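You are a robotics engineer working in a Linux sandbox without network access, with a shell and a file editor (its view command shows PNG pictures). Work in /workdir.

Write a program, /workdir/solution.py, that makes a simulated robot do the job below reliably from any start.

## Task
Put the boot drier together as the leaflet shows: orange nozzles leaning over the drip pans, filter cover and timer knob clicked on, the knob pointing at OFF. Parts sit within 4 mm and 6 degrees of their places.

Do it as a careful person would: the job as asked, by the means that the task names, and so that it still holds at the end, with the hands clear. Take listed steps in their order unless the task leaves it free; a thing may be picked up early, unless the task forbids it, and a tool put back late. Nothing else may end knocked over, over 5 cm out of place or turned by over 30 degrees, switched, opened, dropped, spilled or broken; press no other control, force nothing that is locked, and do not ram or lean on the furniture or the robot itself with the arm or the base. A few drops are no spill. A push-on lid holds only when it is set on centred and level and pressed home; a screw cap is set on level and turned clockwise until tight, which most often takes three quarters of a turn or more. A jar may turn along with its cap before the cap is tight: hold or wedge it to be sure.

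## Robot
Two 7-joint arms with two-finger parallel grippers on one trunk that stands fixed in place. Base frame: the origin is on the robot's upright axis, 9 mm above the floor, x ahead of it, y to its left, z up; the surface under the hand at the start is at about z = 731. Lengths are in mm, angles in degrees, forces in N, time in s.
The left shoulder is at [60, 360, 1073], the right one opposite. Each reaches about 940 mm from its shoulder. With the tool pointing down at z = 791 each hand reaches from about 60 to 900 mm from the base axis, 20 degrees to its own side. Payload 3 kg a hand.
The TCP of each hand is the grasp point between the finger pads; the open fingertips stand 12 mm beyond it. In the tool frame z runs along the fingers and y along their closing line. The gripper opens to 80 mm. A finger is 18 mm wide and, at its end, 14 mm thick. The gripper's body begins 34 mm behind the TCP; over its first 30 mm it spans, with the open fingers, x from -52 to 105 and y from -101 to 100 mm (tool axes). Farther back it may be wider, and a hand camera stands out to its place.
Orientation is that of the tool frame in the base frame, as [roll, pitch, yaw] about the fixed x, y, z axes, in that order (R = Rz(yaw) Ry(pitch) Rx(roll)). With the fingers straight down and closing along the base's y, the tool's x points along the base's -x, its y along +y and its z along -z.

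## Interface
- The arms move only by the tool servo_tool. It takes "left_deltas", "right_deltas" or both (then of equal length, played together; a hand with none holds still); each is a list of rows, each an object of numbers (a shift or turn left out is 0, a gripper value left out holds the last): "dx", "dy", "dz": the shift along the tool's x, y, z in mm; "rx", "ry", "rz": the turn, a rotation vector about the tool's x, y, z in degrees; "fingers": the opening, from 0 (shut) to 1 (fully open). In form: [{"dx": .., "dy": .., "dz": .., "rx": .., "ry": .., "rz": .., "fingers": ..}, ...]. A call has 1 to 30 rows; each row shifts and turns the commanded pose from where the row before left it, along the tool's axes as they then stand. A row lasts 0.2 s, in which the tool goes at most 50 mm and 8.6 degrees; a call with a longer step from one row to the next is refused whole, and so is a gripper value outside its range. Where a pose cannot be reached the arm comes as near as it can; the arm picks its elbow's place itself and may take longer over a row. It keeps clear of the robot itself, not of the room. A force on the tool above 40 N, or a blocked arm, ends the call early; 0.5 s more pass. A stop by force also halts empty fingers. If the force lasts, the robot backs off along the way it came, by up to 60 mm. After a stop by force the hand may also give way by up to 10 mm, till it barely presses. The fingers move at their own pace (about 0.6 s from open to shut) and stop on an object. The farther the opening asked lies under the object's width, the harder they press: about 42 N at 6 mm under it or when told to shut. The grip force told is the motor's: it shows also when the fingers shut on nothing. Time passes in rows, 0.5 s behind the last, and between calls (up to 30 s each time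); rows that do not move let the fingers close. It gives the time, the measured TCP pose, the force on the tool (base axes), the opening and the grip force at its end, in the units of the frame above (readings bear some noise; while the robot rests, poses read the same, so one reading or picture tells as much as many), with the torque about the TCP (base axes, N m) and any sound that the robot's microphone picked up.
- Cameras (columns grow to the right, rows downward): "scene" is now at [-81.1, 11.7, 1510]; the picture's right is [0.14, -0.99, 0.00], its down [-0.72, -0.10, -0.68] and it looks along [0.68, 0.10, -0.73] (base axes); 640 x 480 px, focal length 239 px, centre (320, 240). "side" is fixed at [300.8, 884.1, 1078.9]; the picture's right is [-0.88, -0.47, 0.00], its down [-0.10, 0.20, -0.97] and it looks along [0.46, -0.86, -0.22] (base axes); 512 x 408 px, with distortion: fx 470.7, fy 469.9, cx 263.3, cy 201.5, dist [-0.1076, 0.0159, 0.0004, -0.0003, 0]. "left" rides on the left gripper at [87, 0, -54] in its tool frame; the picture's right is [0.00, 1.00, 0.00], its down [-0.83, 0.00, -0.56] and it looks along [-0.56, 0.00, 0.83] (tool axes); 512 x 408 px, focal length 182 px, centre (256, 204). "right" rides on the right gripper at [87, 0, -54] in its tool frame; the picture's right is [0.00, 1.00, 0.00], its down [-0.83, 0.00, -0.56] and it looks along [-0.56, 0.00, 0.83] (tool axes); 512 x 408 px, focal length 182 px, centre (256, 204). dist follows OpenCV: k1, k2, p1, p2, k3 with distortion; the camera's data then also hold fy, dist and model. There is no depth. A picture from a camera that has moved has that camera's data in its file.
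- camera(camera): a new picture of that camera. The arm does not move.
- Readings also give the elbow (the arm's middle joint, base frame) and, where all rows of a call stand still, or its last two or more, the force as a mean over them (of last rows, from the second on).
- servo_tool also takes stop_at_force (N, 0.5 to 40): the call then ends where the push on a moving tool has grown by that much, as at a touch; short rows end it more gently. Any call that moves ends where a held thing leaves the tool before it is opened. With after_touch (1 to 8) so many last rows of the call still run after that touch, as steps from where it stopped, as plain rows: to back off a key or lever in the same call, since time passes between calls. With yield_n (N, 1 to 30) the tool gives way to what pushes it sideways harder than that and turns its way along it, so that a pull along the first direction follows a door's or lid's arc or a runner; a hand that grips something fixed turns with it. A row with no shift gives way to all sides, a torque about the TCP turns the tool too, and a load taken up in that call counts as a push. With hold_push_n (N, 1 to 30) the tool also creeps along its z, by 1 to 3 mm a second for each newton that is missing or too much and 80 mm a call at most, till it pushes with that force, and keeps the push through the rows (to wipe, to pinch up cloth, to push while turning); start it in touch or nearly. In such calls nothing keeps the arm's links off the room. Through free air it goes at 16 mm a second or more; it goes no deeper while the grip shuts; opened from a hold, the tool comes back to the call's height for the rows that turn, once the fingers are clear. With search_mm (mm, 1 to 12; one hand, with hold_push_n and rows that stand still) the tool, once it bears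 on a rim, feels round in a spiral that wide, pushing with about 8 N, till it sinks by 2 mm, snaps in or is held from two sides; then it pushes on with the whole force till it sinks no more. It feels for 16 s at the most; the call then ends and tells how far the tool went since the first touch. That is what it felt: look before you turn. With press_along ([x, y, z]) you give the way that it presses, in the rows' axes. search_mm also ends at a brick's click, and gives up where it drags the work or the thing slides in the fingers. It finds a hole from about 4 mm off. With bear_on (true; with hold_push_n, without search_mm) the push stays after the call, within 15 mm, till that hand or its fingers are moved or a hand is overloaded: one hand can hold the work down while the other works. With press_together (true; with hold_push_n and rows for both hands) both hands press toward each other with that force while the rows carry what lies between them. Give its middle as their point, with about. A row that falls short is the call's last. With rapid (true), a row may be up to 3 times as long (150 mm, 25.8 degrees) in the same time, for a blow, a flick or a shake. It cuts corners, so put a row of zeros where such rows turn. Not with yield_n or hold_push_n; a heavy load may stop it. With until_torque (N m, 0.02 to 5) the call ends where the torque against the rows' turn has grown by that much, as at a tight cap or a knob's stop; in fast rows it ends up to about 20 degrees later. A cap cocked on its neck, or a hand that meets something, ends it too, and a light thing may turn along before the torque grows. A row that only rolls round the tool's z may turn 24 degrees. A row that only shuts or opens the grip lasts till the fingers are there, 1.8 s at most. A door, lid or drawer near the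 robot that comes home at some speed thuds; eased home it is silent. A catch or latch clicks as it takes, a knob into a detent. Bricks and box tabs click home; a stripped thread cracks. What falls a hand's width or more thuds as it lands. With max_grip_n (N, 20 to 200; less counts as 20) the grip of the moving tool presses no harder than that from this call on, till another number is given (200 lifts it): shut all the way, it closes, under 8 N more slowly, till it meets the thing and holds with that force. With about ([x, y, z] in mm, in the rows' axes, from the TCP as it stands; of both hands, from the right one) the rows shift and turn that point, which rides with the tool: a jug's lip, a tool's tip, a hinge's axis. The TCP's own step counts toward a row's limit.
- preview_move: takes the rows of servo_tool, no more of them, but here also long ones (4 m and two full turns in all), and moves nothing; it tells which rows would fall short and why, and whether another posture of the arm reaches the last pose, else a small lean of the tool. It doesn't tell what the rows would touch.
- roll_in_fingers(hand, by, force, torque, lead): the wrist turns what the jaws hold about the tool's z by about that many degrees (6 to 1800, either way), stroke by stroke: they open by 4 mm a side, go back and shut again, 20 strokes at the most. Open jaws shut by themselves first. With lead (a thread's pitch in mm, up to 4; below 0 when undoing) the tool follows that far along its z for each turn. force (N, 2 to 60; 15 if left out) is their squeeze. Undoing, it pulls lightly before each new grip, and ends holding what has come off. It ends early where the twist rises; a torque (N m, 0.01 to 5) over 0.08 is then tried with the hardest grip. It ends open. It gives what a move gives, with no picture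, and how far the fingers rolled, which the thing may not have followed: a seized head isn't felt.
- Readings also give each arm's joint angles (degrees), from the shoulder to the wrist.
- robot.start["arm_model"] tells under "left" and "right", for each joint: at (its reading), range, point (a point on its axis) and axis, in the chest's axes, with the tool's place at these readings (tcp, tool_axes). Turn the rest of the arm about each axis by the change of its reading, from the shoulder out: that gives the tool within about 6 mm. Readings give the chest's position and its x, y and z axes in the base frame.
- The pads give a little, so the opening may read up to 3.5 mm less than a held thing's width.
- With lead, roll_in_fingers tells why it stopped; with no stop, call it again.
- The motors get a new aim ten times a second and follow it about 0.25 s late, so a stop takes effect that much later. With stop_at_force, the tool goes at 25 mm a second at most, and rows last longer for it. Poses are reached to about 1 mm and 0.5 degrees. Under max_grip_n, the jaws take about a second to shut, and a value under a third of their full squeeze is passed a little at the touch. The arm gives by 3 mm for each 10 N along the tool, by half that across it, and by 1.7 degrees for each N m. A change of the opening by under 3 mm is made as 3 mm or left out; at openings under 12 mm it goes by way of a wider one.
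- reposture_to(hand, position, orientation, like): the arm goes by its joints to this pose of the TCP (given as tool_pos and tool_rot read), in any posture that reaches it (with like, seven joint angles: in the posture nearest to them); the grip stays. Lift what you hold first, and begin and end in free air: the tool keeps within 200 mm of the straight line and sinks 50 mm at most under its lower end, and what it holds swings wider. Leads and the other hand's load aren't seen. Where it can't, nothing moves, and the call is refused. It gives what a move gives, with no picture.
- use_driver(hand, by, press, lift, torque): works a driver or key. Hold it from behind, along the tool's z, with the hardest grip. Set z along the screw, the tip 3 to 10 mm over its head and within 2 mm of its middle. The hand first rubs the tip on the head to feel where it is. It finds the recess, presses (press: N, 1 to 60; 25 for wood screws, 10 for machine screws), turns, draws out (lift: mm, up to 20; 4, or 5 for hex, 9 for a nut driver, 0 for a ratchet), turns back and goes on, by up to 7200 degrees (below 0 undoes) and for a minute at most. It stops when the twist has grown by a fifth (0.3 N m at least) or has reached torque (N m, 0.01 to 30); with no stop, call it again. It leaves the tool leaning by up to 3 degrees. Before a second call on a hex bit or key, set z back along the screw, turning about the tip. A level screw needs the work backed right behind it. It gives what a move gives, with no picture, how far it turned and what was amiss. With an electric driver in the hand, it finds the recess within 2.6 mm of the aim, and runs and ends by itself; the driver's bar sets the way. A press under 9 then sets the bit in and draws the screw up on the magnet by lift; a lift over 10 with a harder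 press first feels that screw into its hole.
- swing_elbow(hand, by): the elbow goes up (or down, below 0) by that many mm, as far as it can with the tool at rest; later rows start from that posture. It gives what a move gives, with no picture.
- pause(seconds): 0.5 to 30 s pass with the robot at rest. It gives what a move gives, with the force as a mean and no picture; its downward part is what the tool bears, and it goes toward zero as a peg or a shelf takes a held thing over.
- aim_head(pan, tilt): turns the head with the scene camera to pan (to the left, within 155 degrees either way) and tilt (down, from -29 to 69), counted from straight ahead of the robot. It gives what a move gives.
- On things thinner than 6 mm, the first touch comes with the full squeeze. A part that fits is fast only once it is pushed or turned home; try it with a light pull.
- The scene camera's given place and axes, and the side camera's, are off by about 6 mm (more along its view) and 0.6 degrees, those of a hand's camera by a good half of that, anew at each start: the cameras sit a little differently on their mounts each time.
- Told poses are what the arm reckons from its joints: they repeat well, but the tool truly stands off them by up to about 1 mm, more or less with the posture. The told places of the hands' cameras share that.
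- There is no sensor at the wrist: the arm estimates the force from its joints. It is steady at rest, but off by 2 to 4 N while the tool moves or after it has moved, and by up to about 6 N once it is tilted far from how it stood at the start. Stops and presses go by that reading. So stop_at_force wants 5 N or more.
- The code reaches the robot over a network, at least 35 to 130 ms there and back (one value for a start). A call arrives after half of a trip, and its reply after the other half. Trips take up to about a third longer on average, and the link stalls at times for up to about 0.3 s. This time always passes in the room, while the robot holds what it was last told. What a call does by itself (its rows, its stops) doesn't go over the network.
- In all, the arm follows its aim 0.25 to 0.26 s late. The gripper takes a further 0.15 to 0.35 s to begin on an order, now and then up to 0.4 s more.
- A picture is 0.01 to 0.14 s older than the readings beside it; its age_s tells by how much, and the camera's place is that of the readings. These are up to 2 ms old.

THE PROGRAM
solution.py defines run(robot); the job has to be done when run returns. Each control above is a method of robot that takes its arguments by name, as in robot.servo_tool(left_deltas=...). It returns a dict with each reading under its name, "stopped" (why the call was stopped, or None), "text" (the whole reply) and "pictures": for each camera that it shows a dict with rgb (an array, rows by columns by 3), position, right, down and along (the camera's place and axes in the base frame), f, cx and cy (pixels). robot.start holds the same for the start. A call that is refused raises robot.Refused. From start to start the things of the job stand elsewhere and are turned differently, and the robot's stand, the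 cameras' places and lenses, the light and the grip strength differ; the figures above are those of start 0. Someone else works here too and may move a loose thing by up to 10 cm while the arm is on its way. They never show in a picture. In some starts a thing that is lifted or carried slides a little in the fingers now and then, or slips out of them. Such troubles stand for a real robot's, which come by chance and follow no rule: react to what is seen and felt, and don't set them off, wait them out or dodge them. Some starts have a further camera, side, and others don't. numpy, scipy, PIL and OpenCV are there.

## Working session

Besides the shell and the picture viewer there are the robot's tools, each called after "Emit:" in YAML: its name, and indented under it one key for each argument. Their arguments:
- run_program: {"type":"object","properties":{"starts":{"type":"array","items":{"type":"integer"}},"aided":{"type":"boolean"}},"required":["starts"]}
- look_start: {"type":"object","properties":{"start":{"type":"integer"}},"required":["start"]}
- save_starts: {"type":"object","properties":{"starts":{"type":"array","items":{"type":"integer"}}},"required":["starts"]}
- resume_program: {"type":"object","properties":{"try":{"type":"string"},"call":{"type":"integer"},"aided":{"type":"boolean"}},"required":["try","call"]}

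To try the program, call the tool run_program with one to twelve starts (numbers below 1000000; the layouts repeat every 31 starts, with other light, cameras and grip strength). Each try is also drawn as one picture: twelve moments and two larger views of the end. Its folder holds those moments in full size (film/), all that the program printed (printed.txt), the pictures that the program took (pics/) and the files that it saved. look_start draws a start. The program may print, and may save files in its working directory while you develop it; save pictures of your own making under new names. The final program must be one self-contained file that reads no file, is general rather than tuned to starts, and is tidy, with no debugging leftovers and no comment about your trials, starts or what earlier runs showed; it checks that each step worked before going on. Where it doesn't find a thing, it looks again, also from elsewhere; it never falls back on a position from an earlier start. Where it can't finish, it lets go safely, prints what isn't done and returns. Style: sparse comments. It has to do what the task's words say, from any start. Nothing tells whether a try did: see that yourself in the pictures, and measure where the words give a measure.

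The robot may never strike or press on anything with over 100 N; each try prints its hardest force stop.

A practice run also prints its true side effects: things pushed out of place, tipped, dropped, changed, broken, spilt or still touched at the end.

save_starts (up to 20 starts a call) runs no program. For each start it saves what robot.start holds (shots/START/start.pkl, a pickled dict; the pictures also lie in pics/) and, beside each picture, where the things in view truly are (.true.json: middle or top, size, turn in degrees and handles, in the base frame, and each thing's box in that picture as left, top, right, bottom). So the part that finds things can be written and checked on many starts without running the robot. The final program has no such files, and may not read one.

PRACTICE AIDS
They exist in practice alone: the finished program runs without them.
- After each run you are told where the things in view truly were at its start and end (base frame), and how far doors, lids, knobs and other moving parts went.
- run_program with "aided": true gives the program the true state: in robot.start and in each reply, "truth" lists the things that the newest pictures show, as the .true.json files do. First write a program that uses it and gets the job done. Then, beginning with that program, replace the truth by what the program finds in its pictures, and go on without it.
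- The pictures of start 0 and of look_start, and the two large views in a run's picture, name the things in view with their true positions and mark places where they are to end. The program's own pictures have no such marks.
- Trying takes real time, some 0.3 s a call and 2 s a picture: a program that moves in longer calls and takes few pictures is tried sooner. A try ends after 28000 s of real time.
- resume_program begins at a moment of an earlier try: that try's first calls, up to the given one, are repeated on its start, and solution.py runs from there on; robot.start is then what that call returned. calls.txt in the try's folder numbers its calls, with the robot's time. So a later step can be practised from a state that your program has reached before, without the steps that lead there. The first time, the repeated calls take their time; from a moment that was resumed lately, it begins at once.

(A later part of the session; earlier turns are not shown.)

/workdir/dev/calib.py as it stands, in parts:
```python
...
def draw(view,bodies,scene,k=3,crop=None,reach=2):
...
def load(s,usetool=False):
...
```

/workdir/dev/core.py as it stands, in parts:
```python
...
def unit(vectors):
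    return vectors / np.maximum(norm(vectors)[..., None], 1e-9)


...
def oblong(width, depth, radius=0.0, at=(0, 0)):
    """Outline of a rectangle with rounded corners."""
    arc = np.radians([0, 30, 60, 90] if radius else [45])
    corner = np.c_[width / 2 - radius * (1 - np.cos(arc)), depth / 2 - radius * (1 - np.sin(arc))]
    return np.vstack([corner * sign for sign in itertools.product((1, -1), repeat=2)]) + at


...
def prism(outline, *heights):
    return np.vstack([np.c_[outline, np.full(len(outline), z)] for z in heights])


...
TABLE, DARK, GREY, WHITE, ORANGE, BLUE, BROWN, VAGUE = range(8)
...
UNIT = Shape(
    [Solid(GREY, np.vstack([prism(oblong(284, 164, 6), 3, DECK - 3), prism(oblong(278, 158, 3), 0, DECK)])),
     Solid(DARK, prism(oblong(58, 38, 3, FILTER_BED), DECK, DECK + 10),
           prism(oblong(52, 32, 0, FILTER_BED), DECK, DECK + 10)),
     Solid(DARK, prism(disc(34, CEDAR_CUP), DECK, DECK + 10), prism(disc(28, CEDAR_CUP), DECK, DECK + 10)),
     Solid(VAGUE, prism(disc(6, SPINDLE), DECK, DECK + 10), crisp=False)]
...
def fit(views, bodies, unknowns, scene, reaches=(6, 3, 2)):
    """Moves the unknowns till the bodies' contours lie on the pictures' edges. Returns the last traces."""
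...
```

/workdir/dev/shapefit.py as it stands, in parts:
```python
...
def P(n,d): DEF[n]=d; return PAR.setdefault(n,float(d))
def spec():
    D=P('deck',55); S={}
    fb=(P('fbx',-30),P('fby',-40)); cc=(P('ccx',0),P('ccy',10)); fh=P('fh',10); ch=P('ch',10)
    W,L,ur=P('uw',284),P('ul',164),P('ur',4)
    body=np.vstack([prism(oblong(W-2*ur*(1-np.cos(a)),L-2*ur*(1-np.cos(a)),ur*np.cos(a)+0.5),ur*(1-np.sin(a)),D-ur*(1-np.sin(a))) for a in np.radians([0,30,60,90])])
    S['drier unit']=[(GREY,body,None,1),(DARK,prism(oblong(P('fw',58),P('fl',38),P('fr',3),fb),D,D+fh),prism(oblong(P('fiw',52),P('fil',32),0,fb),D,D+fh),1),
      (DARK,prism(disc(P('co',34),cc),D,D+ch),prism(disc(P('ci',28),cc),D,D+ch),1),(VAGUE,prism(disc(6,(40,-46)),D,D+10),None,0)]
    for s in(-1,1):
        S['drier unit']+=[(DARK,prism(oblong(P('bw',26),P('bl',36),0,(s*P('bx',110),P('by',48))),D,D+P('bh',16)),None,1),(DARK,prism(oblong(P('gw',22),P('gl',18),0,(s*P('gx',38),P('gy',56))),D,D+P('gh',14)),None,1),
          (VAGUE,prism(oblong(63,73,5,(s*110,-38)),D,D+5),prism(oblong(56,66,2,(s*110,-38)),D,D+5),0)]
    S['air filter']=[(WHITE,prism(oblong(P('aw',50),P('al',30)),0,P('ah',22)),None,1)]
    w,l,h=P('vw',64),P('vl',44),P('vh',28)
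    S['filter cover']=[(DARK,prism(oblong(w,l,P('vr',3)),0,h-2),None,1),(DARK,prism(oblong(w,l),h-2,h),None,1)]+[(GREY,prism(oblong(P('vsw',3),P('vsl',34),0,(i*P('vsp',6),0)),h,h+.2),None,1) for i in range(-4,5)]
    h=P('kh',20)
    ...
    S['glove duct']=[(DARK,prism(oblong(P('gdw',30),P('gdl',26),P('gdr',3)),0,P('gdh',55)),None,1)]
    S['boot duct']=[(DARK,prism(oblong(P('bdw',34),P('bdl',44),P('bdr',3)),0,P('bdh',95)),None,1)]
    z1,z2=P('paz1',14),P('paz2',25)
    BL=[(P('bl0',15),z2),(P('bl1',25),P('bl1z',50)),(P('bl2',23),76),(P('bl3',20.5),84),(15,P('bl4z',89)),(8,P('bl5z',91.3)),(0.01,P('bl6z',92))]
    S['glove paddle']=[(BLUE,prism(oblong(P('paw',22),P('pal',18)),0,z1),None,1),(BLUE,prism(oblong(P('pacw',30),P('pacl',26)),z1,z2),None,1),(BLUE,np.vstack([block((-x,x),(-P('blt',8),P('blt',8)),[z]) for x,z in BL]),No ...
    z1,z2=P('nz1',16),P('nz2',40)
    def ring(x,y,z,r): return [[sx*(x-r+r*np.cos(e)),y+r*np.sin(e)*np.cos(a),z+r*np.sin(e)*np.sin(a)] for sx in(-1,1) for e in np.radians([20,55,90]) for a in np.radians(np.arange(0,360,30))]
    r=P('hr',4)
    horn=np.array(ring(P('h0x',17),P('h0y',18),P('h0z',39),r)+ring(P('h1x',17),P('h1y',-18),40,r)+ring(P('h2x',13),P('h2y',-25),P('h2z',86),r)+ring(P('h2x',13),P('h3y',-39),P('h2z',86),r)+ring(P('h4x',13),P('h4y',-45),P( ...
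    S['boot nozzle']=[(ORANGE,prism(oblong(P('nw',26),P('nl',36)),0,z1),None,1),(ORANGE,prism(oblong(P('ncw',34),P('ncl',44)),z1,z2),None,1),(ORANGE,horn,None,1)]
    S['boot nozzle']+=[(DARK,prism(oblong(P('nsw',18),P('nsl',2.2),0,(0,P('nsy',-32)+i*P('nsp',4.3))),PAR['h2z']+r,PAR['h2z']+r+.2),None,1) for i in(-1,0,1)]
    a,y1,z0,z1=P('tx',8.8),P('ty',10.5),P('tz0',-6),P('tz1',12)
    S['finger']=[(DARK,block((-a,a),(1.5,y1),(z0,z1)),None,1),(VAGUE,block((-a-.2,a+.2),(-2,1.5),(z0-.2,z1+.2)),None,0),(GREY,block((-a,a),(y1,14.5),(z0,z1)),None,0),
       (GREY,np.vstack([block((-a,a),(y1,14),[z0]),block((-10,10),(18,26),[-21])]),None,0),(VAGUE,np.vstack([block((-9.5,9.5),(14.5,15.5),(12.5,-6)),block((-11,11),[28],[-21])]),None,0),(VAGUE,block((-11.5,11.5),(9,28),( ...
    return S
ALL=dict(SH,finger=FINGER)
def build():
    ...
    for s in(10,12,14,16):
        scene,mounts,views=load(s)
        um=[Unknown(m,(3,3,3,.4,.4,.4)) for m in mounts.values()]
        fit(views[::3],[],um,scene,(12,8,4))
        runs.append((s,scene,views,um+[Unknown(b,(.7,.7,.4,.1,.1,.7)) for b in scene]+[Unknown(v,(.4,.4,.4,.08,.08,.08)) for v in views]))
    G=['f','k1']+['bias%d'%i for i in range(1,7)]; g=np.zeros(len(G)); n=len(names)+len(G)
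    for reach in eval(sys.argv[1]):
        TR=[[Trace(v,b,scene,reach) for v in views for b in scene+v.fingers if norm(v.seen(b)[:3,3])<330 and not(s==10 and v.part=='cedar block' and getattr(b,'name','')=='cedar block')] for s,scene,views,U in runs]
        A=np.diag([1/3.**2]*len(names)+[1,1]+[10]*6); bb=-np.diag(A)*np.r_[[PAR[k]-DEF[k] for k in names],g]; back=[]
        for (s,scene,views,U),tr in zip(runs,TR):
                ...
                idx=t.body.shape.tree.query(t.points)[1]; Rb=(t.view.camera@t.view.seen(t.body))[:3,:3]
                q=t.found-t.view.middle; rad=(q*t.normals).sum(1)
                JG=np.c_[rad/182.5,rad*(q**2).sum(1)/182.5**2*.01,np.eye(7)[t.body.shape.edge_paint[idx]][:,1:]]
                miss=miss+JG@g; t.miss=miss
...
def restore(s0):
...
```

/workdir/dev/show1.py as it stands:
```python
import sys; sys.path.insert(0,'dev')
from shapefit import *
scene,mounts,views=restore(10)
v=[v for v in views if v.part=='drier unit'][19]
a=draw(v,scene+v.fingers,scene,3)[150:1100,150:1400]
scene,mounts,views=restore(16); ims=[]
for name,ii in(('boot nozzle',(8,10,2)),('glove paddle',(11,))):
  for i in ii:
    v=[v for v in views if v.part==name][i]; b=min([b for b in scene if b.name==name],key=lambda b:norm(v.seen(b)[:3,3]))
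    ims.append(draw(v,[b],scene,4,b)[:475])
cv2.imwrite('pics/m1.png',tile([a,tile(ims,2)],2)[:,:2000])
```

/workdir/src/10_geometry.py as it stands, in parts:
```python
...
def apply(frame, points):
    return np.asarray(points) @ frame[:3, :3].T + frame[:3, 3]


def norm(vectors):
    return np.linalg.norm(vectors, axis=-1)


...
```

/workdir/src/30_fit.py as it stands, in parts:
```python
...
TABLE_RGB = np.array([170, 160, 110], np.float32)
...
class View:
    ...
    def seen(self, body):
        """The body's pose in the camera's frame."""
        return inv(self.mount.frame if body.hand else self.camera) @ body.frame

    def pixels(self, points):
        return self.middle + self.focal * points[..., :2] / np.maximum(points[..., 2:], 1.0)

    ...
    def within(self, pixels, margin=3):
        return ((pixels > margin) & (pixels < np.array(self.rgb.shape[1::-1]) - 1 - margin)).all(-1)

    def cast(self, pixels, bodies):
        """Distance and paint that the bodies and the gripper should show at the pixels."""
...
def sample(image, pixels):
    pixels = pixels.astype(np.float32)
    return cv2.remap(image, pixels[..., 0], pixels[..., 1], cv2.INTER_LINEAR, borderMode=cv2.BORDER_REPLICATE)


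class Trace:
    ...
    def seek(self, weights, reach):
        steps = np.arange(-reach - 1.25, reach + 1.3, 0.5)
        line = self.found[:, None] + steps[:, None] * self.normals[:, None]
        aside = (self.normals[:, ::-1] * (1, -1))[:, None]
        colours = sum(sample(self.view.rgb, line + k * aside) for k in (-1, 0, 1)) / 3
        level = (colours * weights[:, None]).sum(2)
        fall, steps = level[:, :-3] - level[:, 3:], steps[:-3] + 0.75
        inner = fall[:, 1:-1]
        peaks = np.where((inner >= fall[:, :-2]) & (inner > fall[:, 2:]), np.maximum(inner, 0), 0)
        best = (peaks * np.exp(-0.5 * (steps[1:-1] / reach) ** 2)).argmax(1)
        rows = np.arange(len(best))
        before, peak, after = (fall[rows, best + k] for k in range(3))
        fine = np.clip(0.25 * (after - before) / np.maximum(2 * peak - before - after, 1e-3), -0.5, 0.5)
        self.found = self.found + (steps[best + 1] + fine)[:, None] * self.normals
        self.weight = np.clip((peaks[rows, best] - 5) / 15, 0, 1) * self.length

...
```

View /workdir/pics/m1.png

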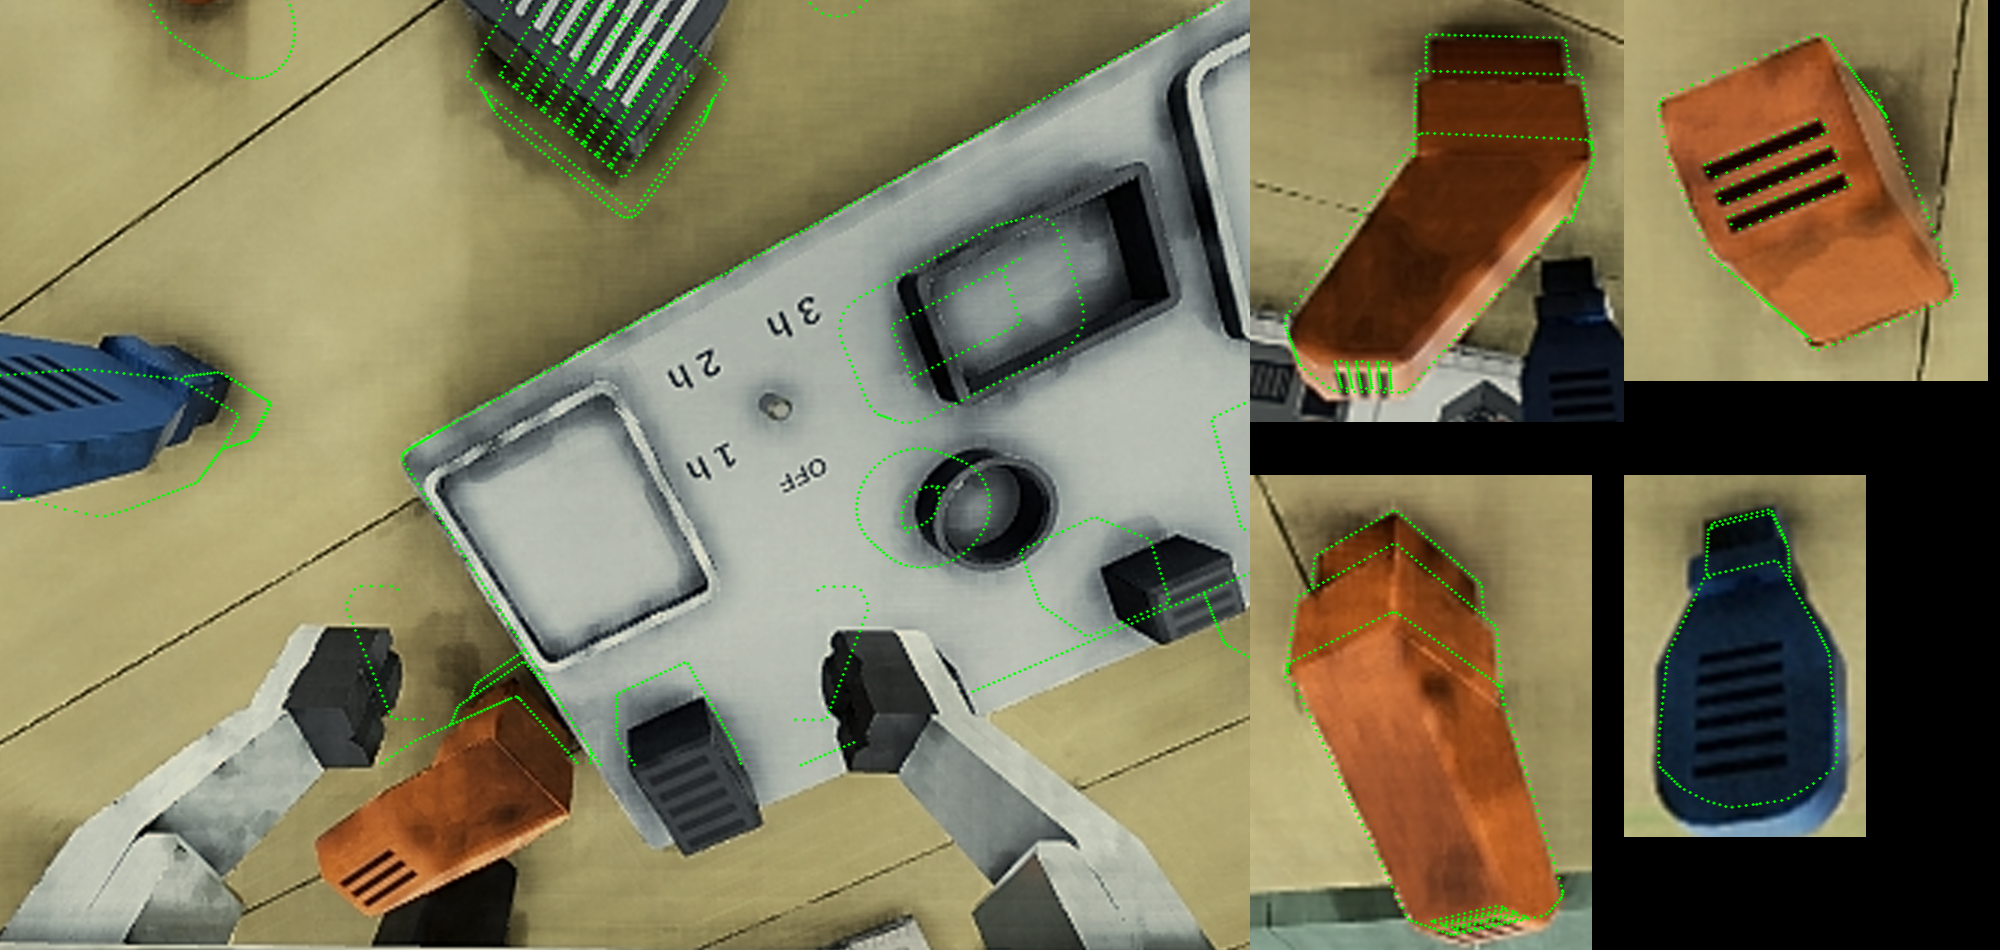

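```bash
cd /workdir; rm dev/par.json; python3 - <<'E'
s=open('dev/shapefit.py').read()
s=s.replace("        fit(views[::3],[],um,scene,(12,8,4))\n","        fit(views,[b for b in scene if b.name in('boot duct','glove duct','drip pan','air filter')],um,scene,(10,6,4,3))\n")
s=s.replace("        scene,mounts,views=load(s)\n        um=","        scene,mounts,views=load(s)\n        for v in views: v.fingers=[]\n        um=")
s=s.replace("for b in scene+v.fingers if","for b in scene+(v.gripper[:2] if len(sys.argv)>2 else []) if")
s=s.replace("A=np.diag([1/3.**2]*len(names)+[1,1]+[10]*6)","A=np.diag([1e6 if k in FIX else 1/3.**2 for k in names]+([1,1]+[10]*6 if reach<2.5 else [1e6]*8))")
s=s.replace("ALL=dict","FIX='uw ul aw al ah vw vl vh kh kd cd cdh pw pl ph gdw gdl gdh bdw bdl bdh ncw ncl pacw pacl'.split()\nALL=dict")
open('dev/shapefit.py','w').write(s)
E
export OMP_NUM_THREADS=1; time python3 dev/shapefit.py "[6,6,5,5,4,4,3,3,3,2,2,2,1.5,1.5]"; python3 dev/show1.py
```

```text
deck=50.68 fbx=-29.96 fby=-41.95 ccx=0.05 ccy=7.96 fh=9.28 ch=9.80 uw=284.00 ul=164.00 ur=5.97 fw=57.48 fl=37.84 fr=3.95 fiw=49.82 fil=29.36 co=33.80 ci=25.15 bw=27.48 bl=37.39 bx=109.69 by=47.70 bh=16.69 gw=23.44 gl=19.40 gx=37.89 gy=53.72 gh=14.70 aw=50.00 al=30.00 ah=22.00 vw=64.00 vl=44.00 vh=28.00 vr=3.53 vsw=2.40 vsl=32.05 vsp=6.02 kh=20.00 kd=30.00 kd2=28.22 kmw=1.74 km0=1.41 km1=13.61 cd=26.00 cdh=26.00 pw=54.00 pl=64.00 pr=4.52 ph=18.00 gdw=30.00 gdl=26.00 gdr=3.49 gdh=55.00 bdw=34.00 bdl=44.00 bdr=3.18 bdh=95.00 paz1=15.96 paz2=25.92 bl0=15.27 bl1=24.82 bl1z=47.11 bl2=22.95 bl3=20.45 bl4z=88.88 bl5z=90.92 bl6z=90.91 paw=23.50 pal=19.51 pacw=30.00 pacl=26.00 blt=7.97 nz1=18.35 nz2=40.02 hr=2.36 h0x=16.69 h0y=20.06 h0z=38.66 h1x=17.61 h1y=-20.07 h2x=13.94 h2y=-24.61 h2z=86.76 h3y=-40.31 h4x=14.50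 h4y=-45.64 h4z=81.95 h5x=14.00 h5y=18.36 h5z=42.16 nw=27.42 nl=37.45 ncw=34.00 ncl=44.00 nsw=19.06 nsl=2.81 nsy=-31.96 nsp=4.36 tx=8.80 ty=10.50 tz0=-6.00 tz1=12.00
{'f': 0.16, 'k1': -0.08, 'bias1': -0.72, 'bias2': 0.17, 'bias3': -0.35, 'bias4': -0.49, 'bias5': -0.58, 'bias6': -0.41}
10 [-3.78 -1.97  0.39 -0.02 -0.05 -0.26] [-1.78  2.45  1.11  0.43 -0.2  -0.12] view sd [0.27 0.5  0.29 0.07 0.07 0.05]
12 [ 0.2  -2.7  -0.83  0.1   0.13  0.04] [0. 0. 0. 0. 0. 0.] view sd [0.44 0.27 0.33 0.06 0.08 0.06]
14 [-1.77  1.83  5.08 -0.15  0.48 -0.04] [-2.53  0.19  4.35  0.17  0.03 -0.07] view sd [0.33 0.25 0.27 0.05 0.06 0.07]
16 [ 2.99 -0.69 -8.91 -0.2  -0.19  0.11] [-3.85  0.77  3.57 -0.1  -0.14  0.25] view sd [0.31 0.36 0.29 0.04 0.04 0.06]Traceback (most recent call last):
  File "/workdir/dev/shapefit.py", line 93, in <module>
    print({k:round(float(np.median(np.abs(np.concatenate([t.miss for tr in TR for t in tr if t.body.shape is sh and len(t.points)])))),2) for k,sh in ALL.items()})
                                          ~~~~~~~~~~~~~~^^^^^^^^^^^^^^^^^^^^^^^^^^^^^^^^^^^^^^^^^^^^^^^^^^^^^^^^^^^^^^^^^^^^^^^^^^^
ValueError: need at least one array to concatenate

real	0m52.039s
user	0m51.271s
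sys	0m0.453s
```

View /workdir/pics/m1.png

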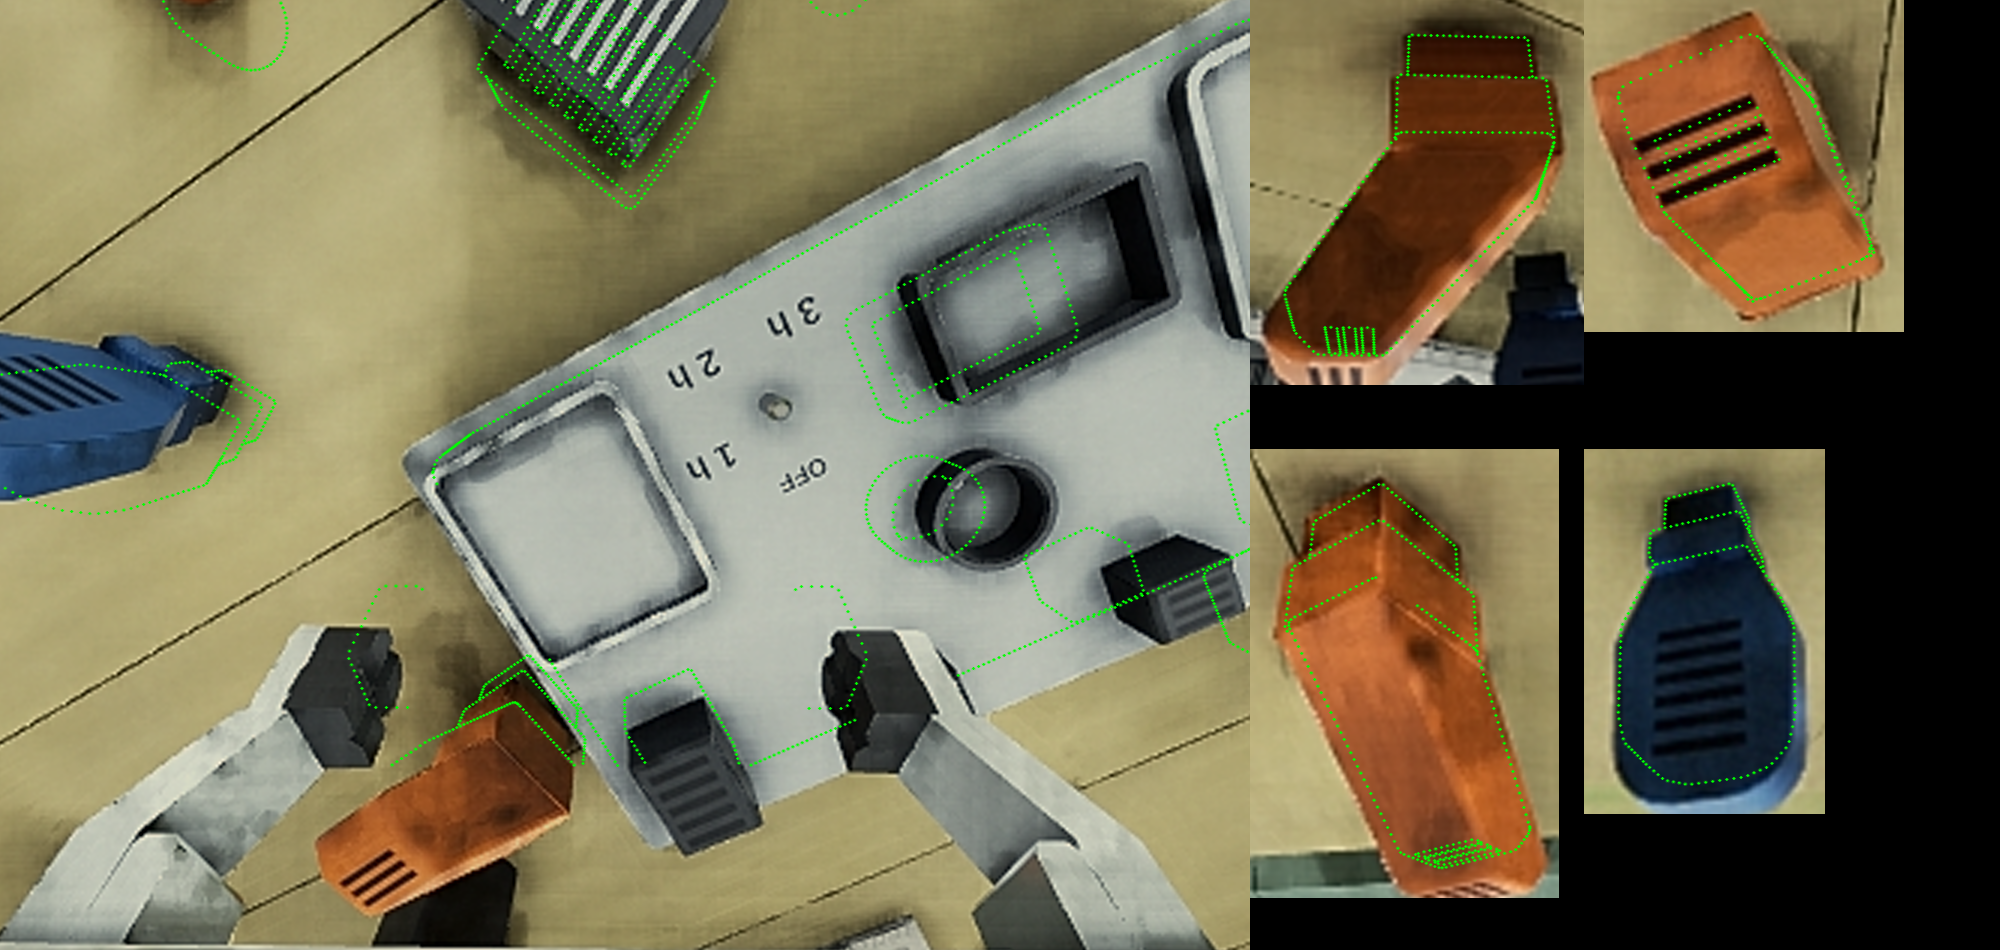

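View /workdir/pics/m1.png

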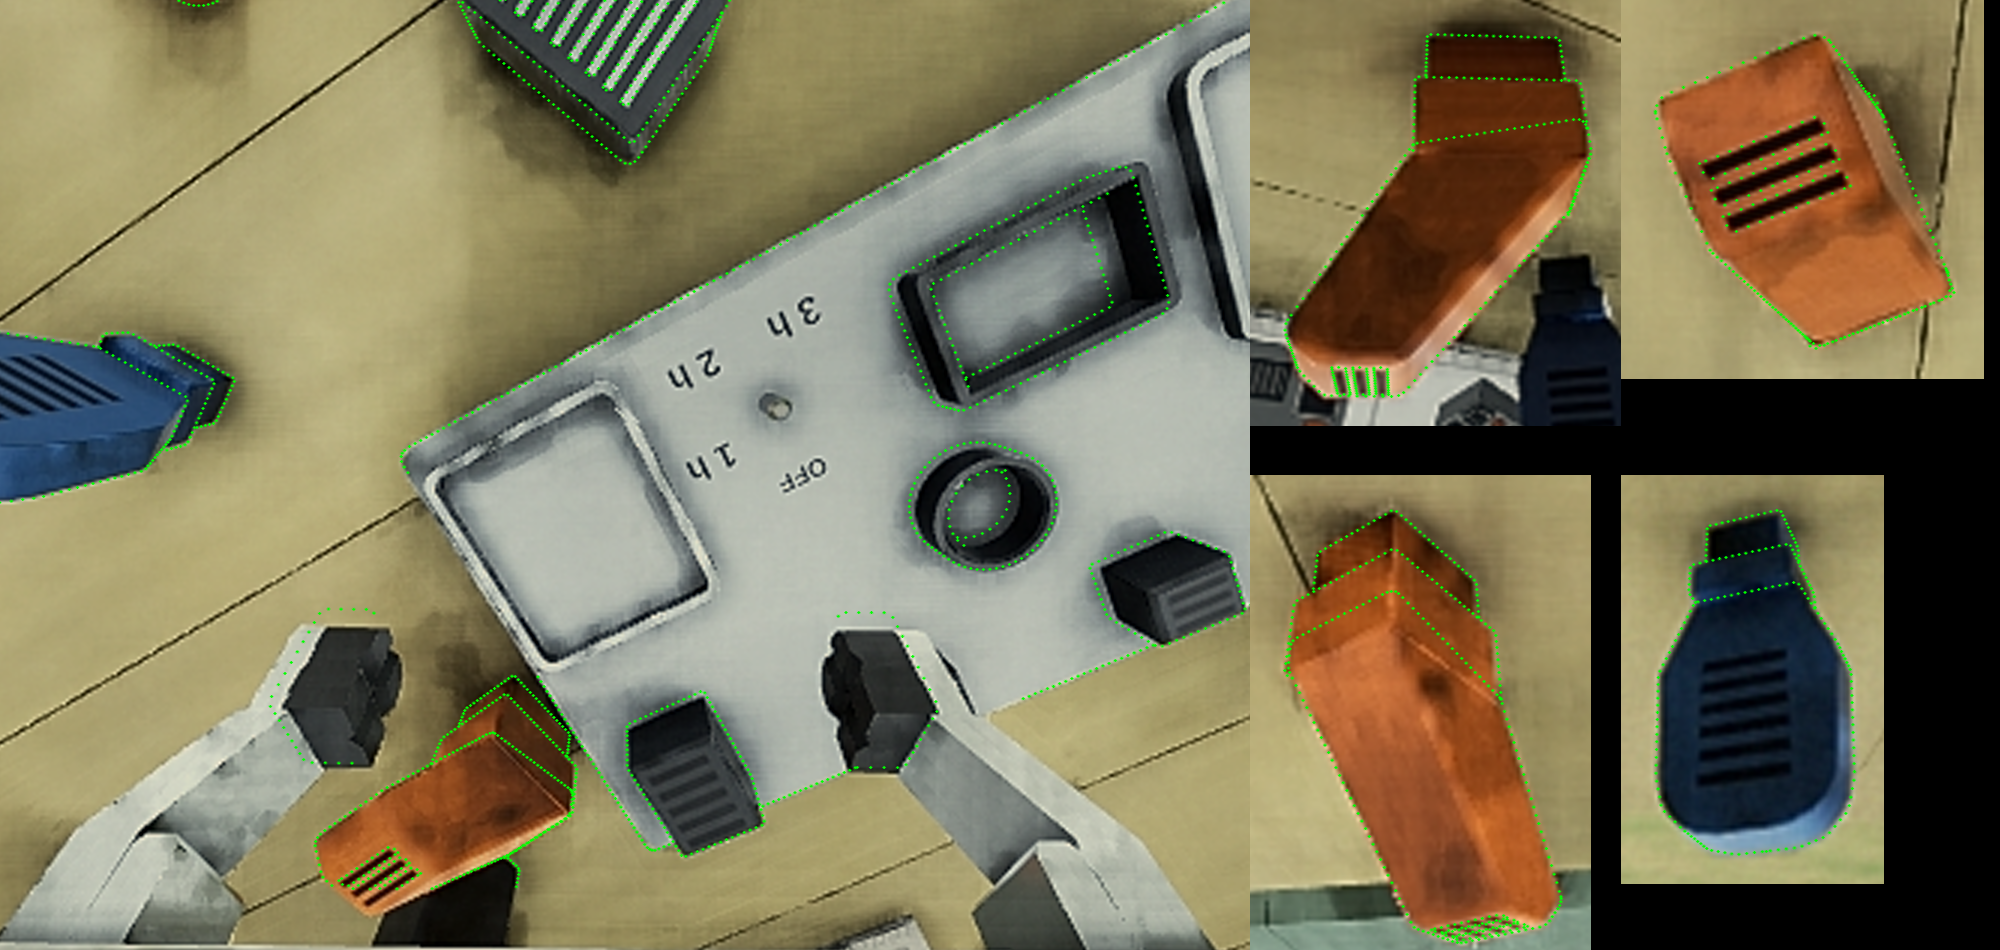

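```bash
cd /workdir; python3 - <<'E'
import json
s=open('src/30_fit.py').read()
s=s.replace("        self.light = TABLE_RGB * (self.rgb / TABLE_RGB) ** GAMMA\n","").replace("sample(self.view.light, line","sample(self.view.rgb, line").replace("import os\nGAMMA = float(os.environ.get('GAMMA',2.2))\n","")
s=s.replace("""        self.weight = np.clip((peaks""","""        inside, outside = sample(self.view.rgb, self.found[:, None] + [[-1.5], [1.5]] * self.normals[:, None]).transpose(1, 0, 2)
        share = (inside - outside) * weights
        self.bleed = np.clip((share * (outside - inside) / (outside + inside + 1)).sum(1) / np.maximum(share.sum(1), 5), -1, 1)
        self.weight = np.clip((peaks""")
open('src/30_fit.py','w').write(s)
s=open('dev/shapefit.py').read()
a=s.index("    W,L,ur=P("); b=s.index("    S['drier unit']=[(GREY")
s=s[:a]+"""    ur=P('ur',4)
    body=np.vstack([prism(oblong(P('uw0',284),P('ul0',164),ur),0),prism(oblong(P('uw1',283),P('ul1',163),ur),D-P('uch',3)),prism(oblong(P('uw2',277),P('ul2',157),ur),D)])
"""+s[b:]
s=s.replace("G=['f','k1']+['bias%d'%i for i in range(1,7)]","G=['f','k1','bleed','bevel']+['bias%d'%i for i in range(1,7)]").replace("([1,1]+[10]*6 if reach<2.5 else [1e6]*8)","([1e6,1e6,1,1]+[1e6]*6)")
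s=s.replace("182.5**2*.01,np.eye(7)","182.5**2*.01,-t.bleed,bev,np.eye(7)").replace("                q=t.found-","                E=t.body.shape.edges[idx]; mid=unit(E[:,2]+E[:,3]); bev=-((sl@Rb)*mid).sum(1)*(1/np.maximum((mid*E[:,2]).sum(1),.6)-1)*np.isin(t.body.shape.edge_paint[idx],[t.body.shape.solids[0].paint]+([DARK] if t.body.shape is UNIT else []))\n                q=t.found-")
s=s.replace("t.raw=miss; t.paint=t.body.shape.edge_paint[idx]; miss=miss+JG@g; t.miss=miss","t.paint=t.body.shape.edge_paint[idx]; miss=miss+JG@g; t.miss=t.raw=miss")
s=s.replace("g=np.zeros(len(G));","g=np.zeros(len(G)); g[2:4]=.4,.8;")
s=s.replace("+ring(P('h5x',16.5),P('h5y',13),P('h5z',48),r)","")
open('dev/shapefit.py','w').write(s)
p=json.load(open('dev/par.json'))
p.update(deck=55,ur=4,fbx=-30,fby=-42,ccx=0,ccy=8,fh=10,ch=10,fw=57.4,fl=37.4,fiw=52,fil=32,co=34,ci=28,bx=110,by=48,bh=16,gx=38,gy=54,gh=14,h0z=40,h0y=19.5,h0x=17)
json.dump(p,open('dev/par.json','w'))
E
cat src/[0-9]*.py > dev/core.py; export OMP_NUM_THREADS=1; python3 dev/shapefit.py "[4,3,3,2,2,2,2,1.5,1.5,1.5]" 2>/dev/null; python3 dev/show1.py
```

```text
deck=52.21 fbx=-29.89 fby=-42.07 ccx=0.02 ccy=7.87 fh=10.11 ch=10.45 ur=5.53 uw0=281.56 ul0=164.49 uw1=283.59 ul1=163.71 uch=3.48 uw2=277.07 ul2=157.00 fw=57.52 fl=37.80 fr=4.04 fiw=49.31 fil=29.67 co=33.87 ci=25.03 bw=27.76 bl=37.71 bx=109.78 by=47.75 bh=17.07 gw=23.77 gl=19.70 gx=37.94 gy=53.73 gh=15.08 aw=50.00 al=30.00 ah=22.00 vw=64.00 vl=44.00 vh=28.00 vr=4.31 vsw=2.25 vsl=31.92 vsp=6.01 kh=20.00 kd=30.00 kd2=29.95 kmw=1.23 km0=2.02 km1=12.78 cd=26.00 cdh=26.00 pw=54.00 pl=64.00 pr=5.11 ph=18.00 gdw=30.00 gdl=26.00 gdr=4.16 gdh=55.00 bdw=34.00 bdl=44.00 bdr=3.90 bdh=95.00 paz1=15.64 paz2=26.84 bl0=15.84 bl1=24.97 bl1z=47.39 bl2=23.15 bl3=20.50 bl4z=89.12 bl5z=91.21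 bl6z=91.20 paw=23.79 pal=20.12 pacw=30.00 pacl=26.00 blt=8.33 nz1=18.02 nz2=41.12 hr=2.28 h0x=16.26 h0y=19.87 h0z=38.99 h1x=17.36 h1y=-19.96 h2x=13.72 h2y=-24.73 h2z=87.14 h3y=-39.98 h4x=14.41 h4y=-45.57 h4z=82.24 nw=27.92 nl=38.01 ncw=34.00 ncl=44.00 nsw=18.53 nsl=2.37 nsy=-31.91 nsp=4.34 tx=8.80 ty=10.50 tz0=-6.00 tz1=12.00
{'f': -0.0, 'k1': -0.0, 'bleed': 0.54, 'bevel': 1.3, 'bias1': -0.0, 'bias2': 0.0, 'bias3': -0.0, 'bias4': -0.0, 'bias5': -0.0, 'bias6': 0.0}
10 [-3.73 -1.97  0.19 -0.02 -0.05 -0.27] [-1.75  2.42  0.86  0.39 -0.18 -0.1 ] view sd [0.27 0.53 0.27 0.07 0.05 0.07]
12 [ 0.27 -2.72 -0.84  0.09  0.12  0.02] [0. 0. 0. 0. 0. 0.] view sd [0.42 0.21 0.27 0.05 0.06 0.06]
14 [-1.69  1.78  5.23 -0.11  0.43 -0.08] [-2.7   0.36  4.25  0.13  0.05  0.01] view sd [0.27 0.29 0.28 0.06 0.05 0.06]
16 [ 3.43 -0.87 -9.04 -0.27 -0.24  0.09] [-4.    0.92  3.41 -0.04 -0.1   0.25] view sd [0.39 0.39 0.25 0.04 0.04 0.05]
10 left bias [ 0.15 -0.13 -0.05  0.1   0.1   0.13] mad 0.245
10 right bias [-0.15  0.17  0.07 -0.1  -0.09 -0.17] mad 0.262
12 left bias [ 0.08 -0.16  0.01  0.05  0.12  0.03] mad 0.232
14 left bias [-0.    0.02  0.18  0.03  0.02 -0.14] mad 0.183
14 right bias [ 0.02  0.09  0.     nan   nan -0.08] mad 0.191
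16 left bias [0.    nan  nan  nan 0.01  nan] mad 0.173
16 right bias [-0.06   nan  0.09 -0.03 -0.11   nan] mad 0.229
{'drier unit': 0.22, 'boot duct': 0.14, 'glove duct': 0.19, 'boot nozzle': 0.26, 'glove paddle': 0.18, 'drip pan': 0.31, 'air filter': 0.33, 'cedar block': 0.27, 'filter cover': 0.21, 'timer knob': 0.42}
```

View /workdir/pics/m1.png

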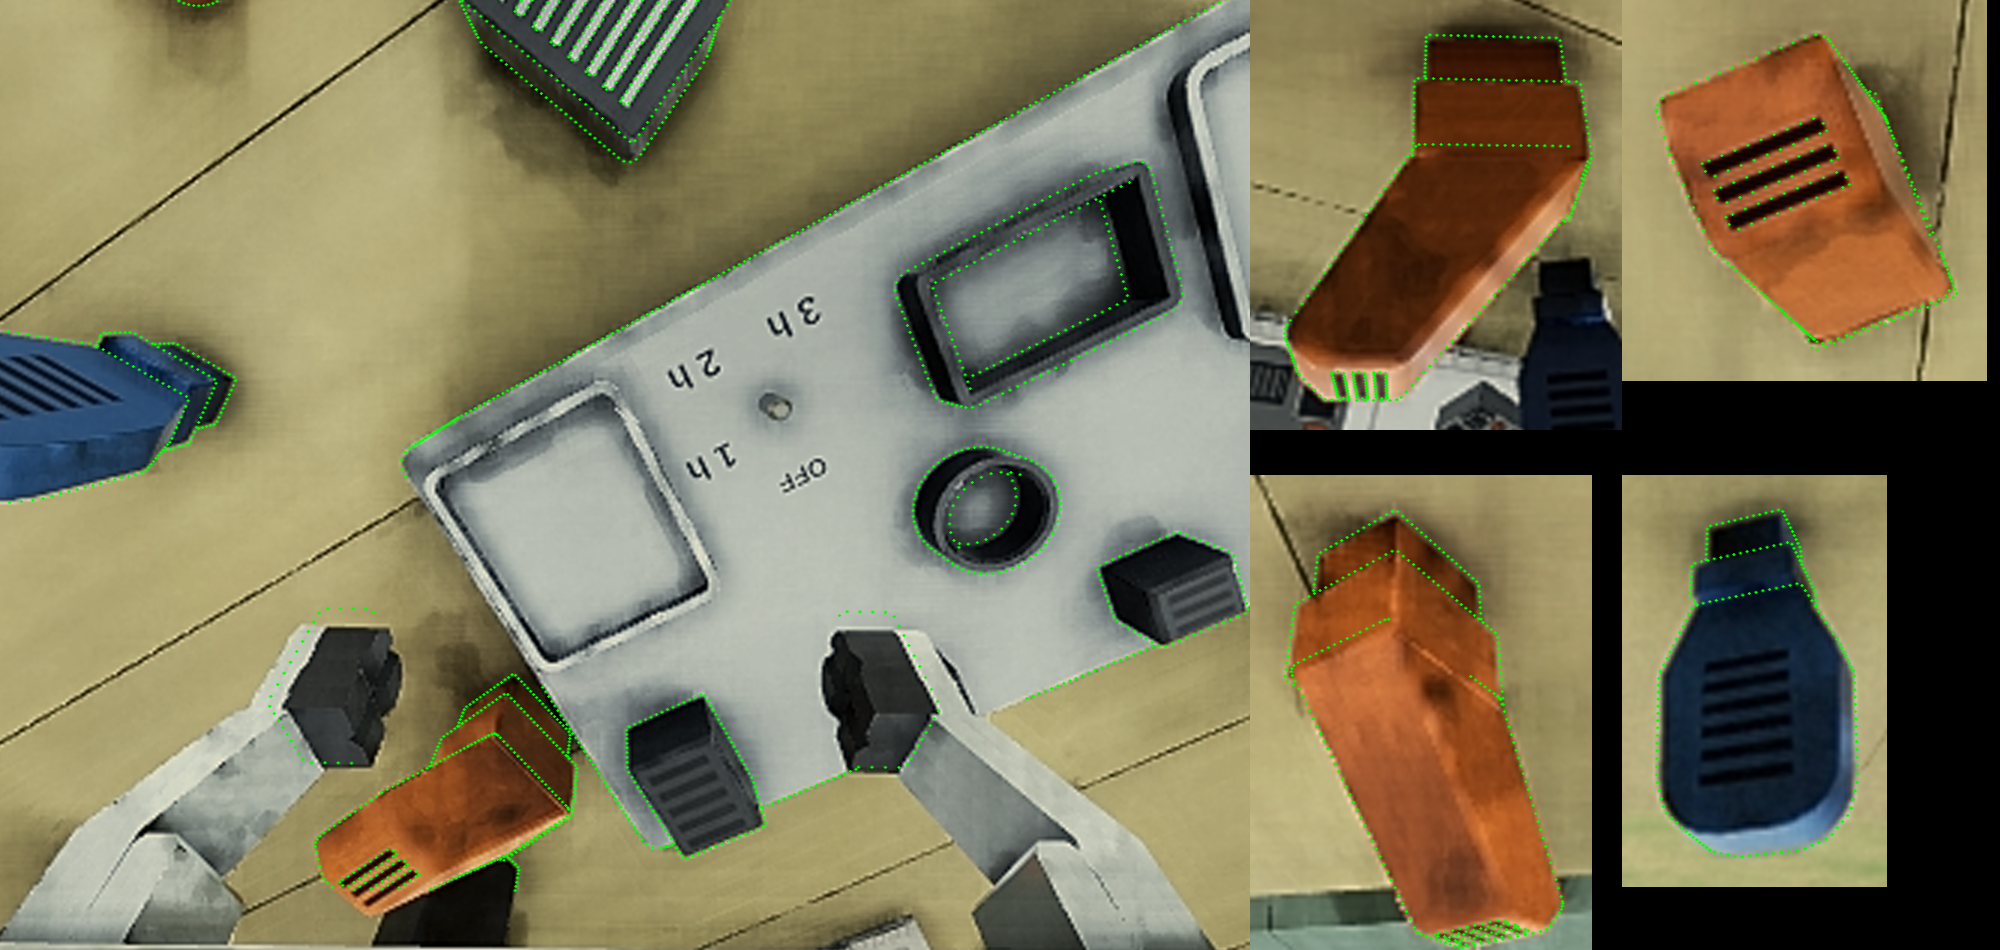

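```bash
cd /workdir; python3 - <<'E'
import json
p=json.load(open('dev/par.json')); p.update(tx=8,ty=9.3,tz0=-7.5,tz1=9); json.dump(p,open('dev/par.json','w'))
E
export OMP_NUM_THREADS=1; python3 dev/shapefit.py "[4,3,3,2,2,2,2,1.5,1.5,1.5]" f 2>/dev/null | sed 's/.*nsp=/nsp=/' | grep -v bias; python3 - <<'E'
import sys; sys.path.insert(0,'dev')
from shapefit import *
scene,mounts,views=restore(10); U=[b for b in scene if b.shape is UNIT][0]
def avg(c,half,z,k,grid=2,ax=1):
    a=np.arange(-half[0],half[0],1/k); b=np.arange(half[1],-half[1],-1/k)
    P3=np.array([*c,z])+a[None,:,None]*X+b[:,None,None]*np.eye(3)[ax]; S=[]
    for v in views:
        if v.part!='drier unit': continue
        q=apply(v.seen(U),P3); px=v.pixels(q); c0=px[::20,::20].reshape(-1,2)
        if not v.within(c0).all() or (v.cast(c0,[])[0]<1e4).any() or norm(q[0,0])>210: continue
        S.append(cv2.remap(v.rgb,*px.astype(np.float32).transpose(2,0,1),cv2.INTER_CUBIC))
    im=np.clip(255*(np.clip(np.mean(S,0),0,255)/255)**.8,0,255).astype(np.uint8)[:,:,::-1].copy()
    for g in range(-60,61,grid):
        i=int((g+half[0])*k); j=int((half[1]-g)*k); L=12 if g%10==0 else 4
        cv2.line(im,(i,int(half[1]*k)-L),(i,int(half[1]*k)+L),(0,0,255)); cv2.line(im,(int(half[0]*k)-L,j),(int(half[0]*k)+L,j),(0,0,255))
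    cv2.putText(im,f'{c} z{z} n{len(S)}',(3,14),0,.5,(0,0,255)); return im
A=[avg((110,-38),(38,42),z,6.5) for z in(57,60)]+[avg((-110,-38),(38,42),z,6.5) for z in(58,)]
B=[avg((-30,-42),(34,24),62,8),avg((0,8),(22,24),62,8)]+[avg((40,-46),(8,18),z,11) for z in(62,64,66)]
v=views[40]; F=draw(v,v.gripper[:2],scene,4)[1000:1280,500:1560]
cv2.imwrite('pics/m1.png',np.vstack([np.pad(i,((0,0),(0,1500-i.shape[1]),(0,0))) for i in(np.hstack(A),np.hstack([b[:384] for b in B]),F)]))
E
```

```text
nsp=4.34 tx=9.71 ty=9.97 tz0=-6.33 tz1=9.05
10 [-3.57 -1.71 -0.73 -0.02 -0.05 -0.28] [-1.32  2.03  1.49  0.4  -0.22 -0.12] view sd [0.45 0.54 0.58 0.07 0.06 0.07]
12 [ 0.07 -2.25 -1.16  0.09  0.14  0.06] [0. 0. 0. 0. 0. 0.] view sd [0.47 0.32 0.27 0.04 0.06 0.05]
14 [-2.52  2.03  5.   -0.11  0.51 -0.05] [-2.75 -0.07  5.13  0.12  0.03 -0.03] view sd [0.36 0.44 0.39 0.06 0.05 0.06]
16 [ 3.03 -0.04 -9.08 -0.24 -0.2   0.17] [-3.62  0.68  4.07 -0.06 -0.15  0.24] view sd [0.44 0.42 0.27 0.04 0.04 0.05]
{'drier unit': 0.22, 'boot duct': 0.14, 'glove duct': 0.2, 'boot nozzle': 0.26, 'glove paddle': 0.19, 'drip pan': 0.32, 'air filter': 0.33, 'cedar block': 0.27, 'filter cover': 0.21, 'timer knob': 0.44, 'finger': 0.36}
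```

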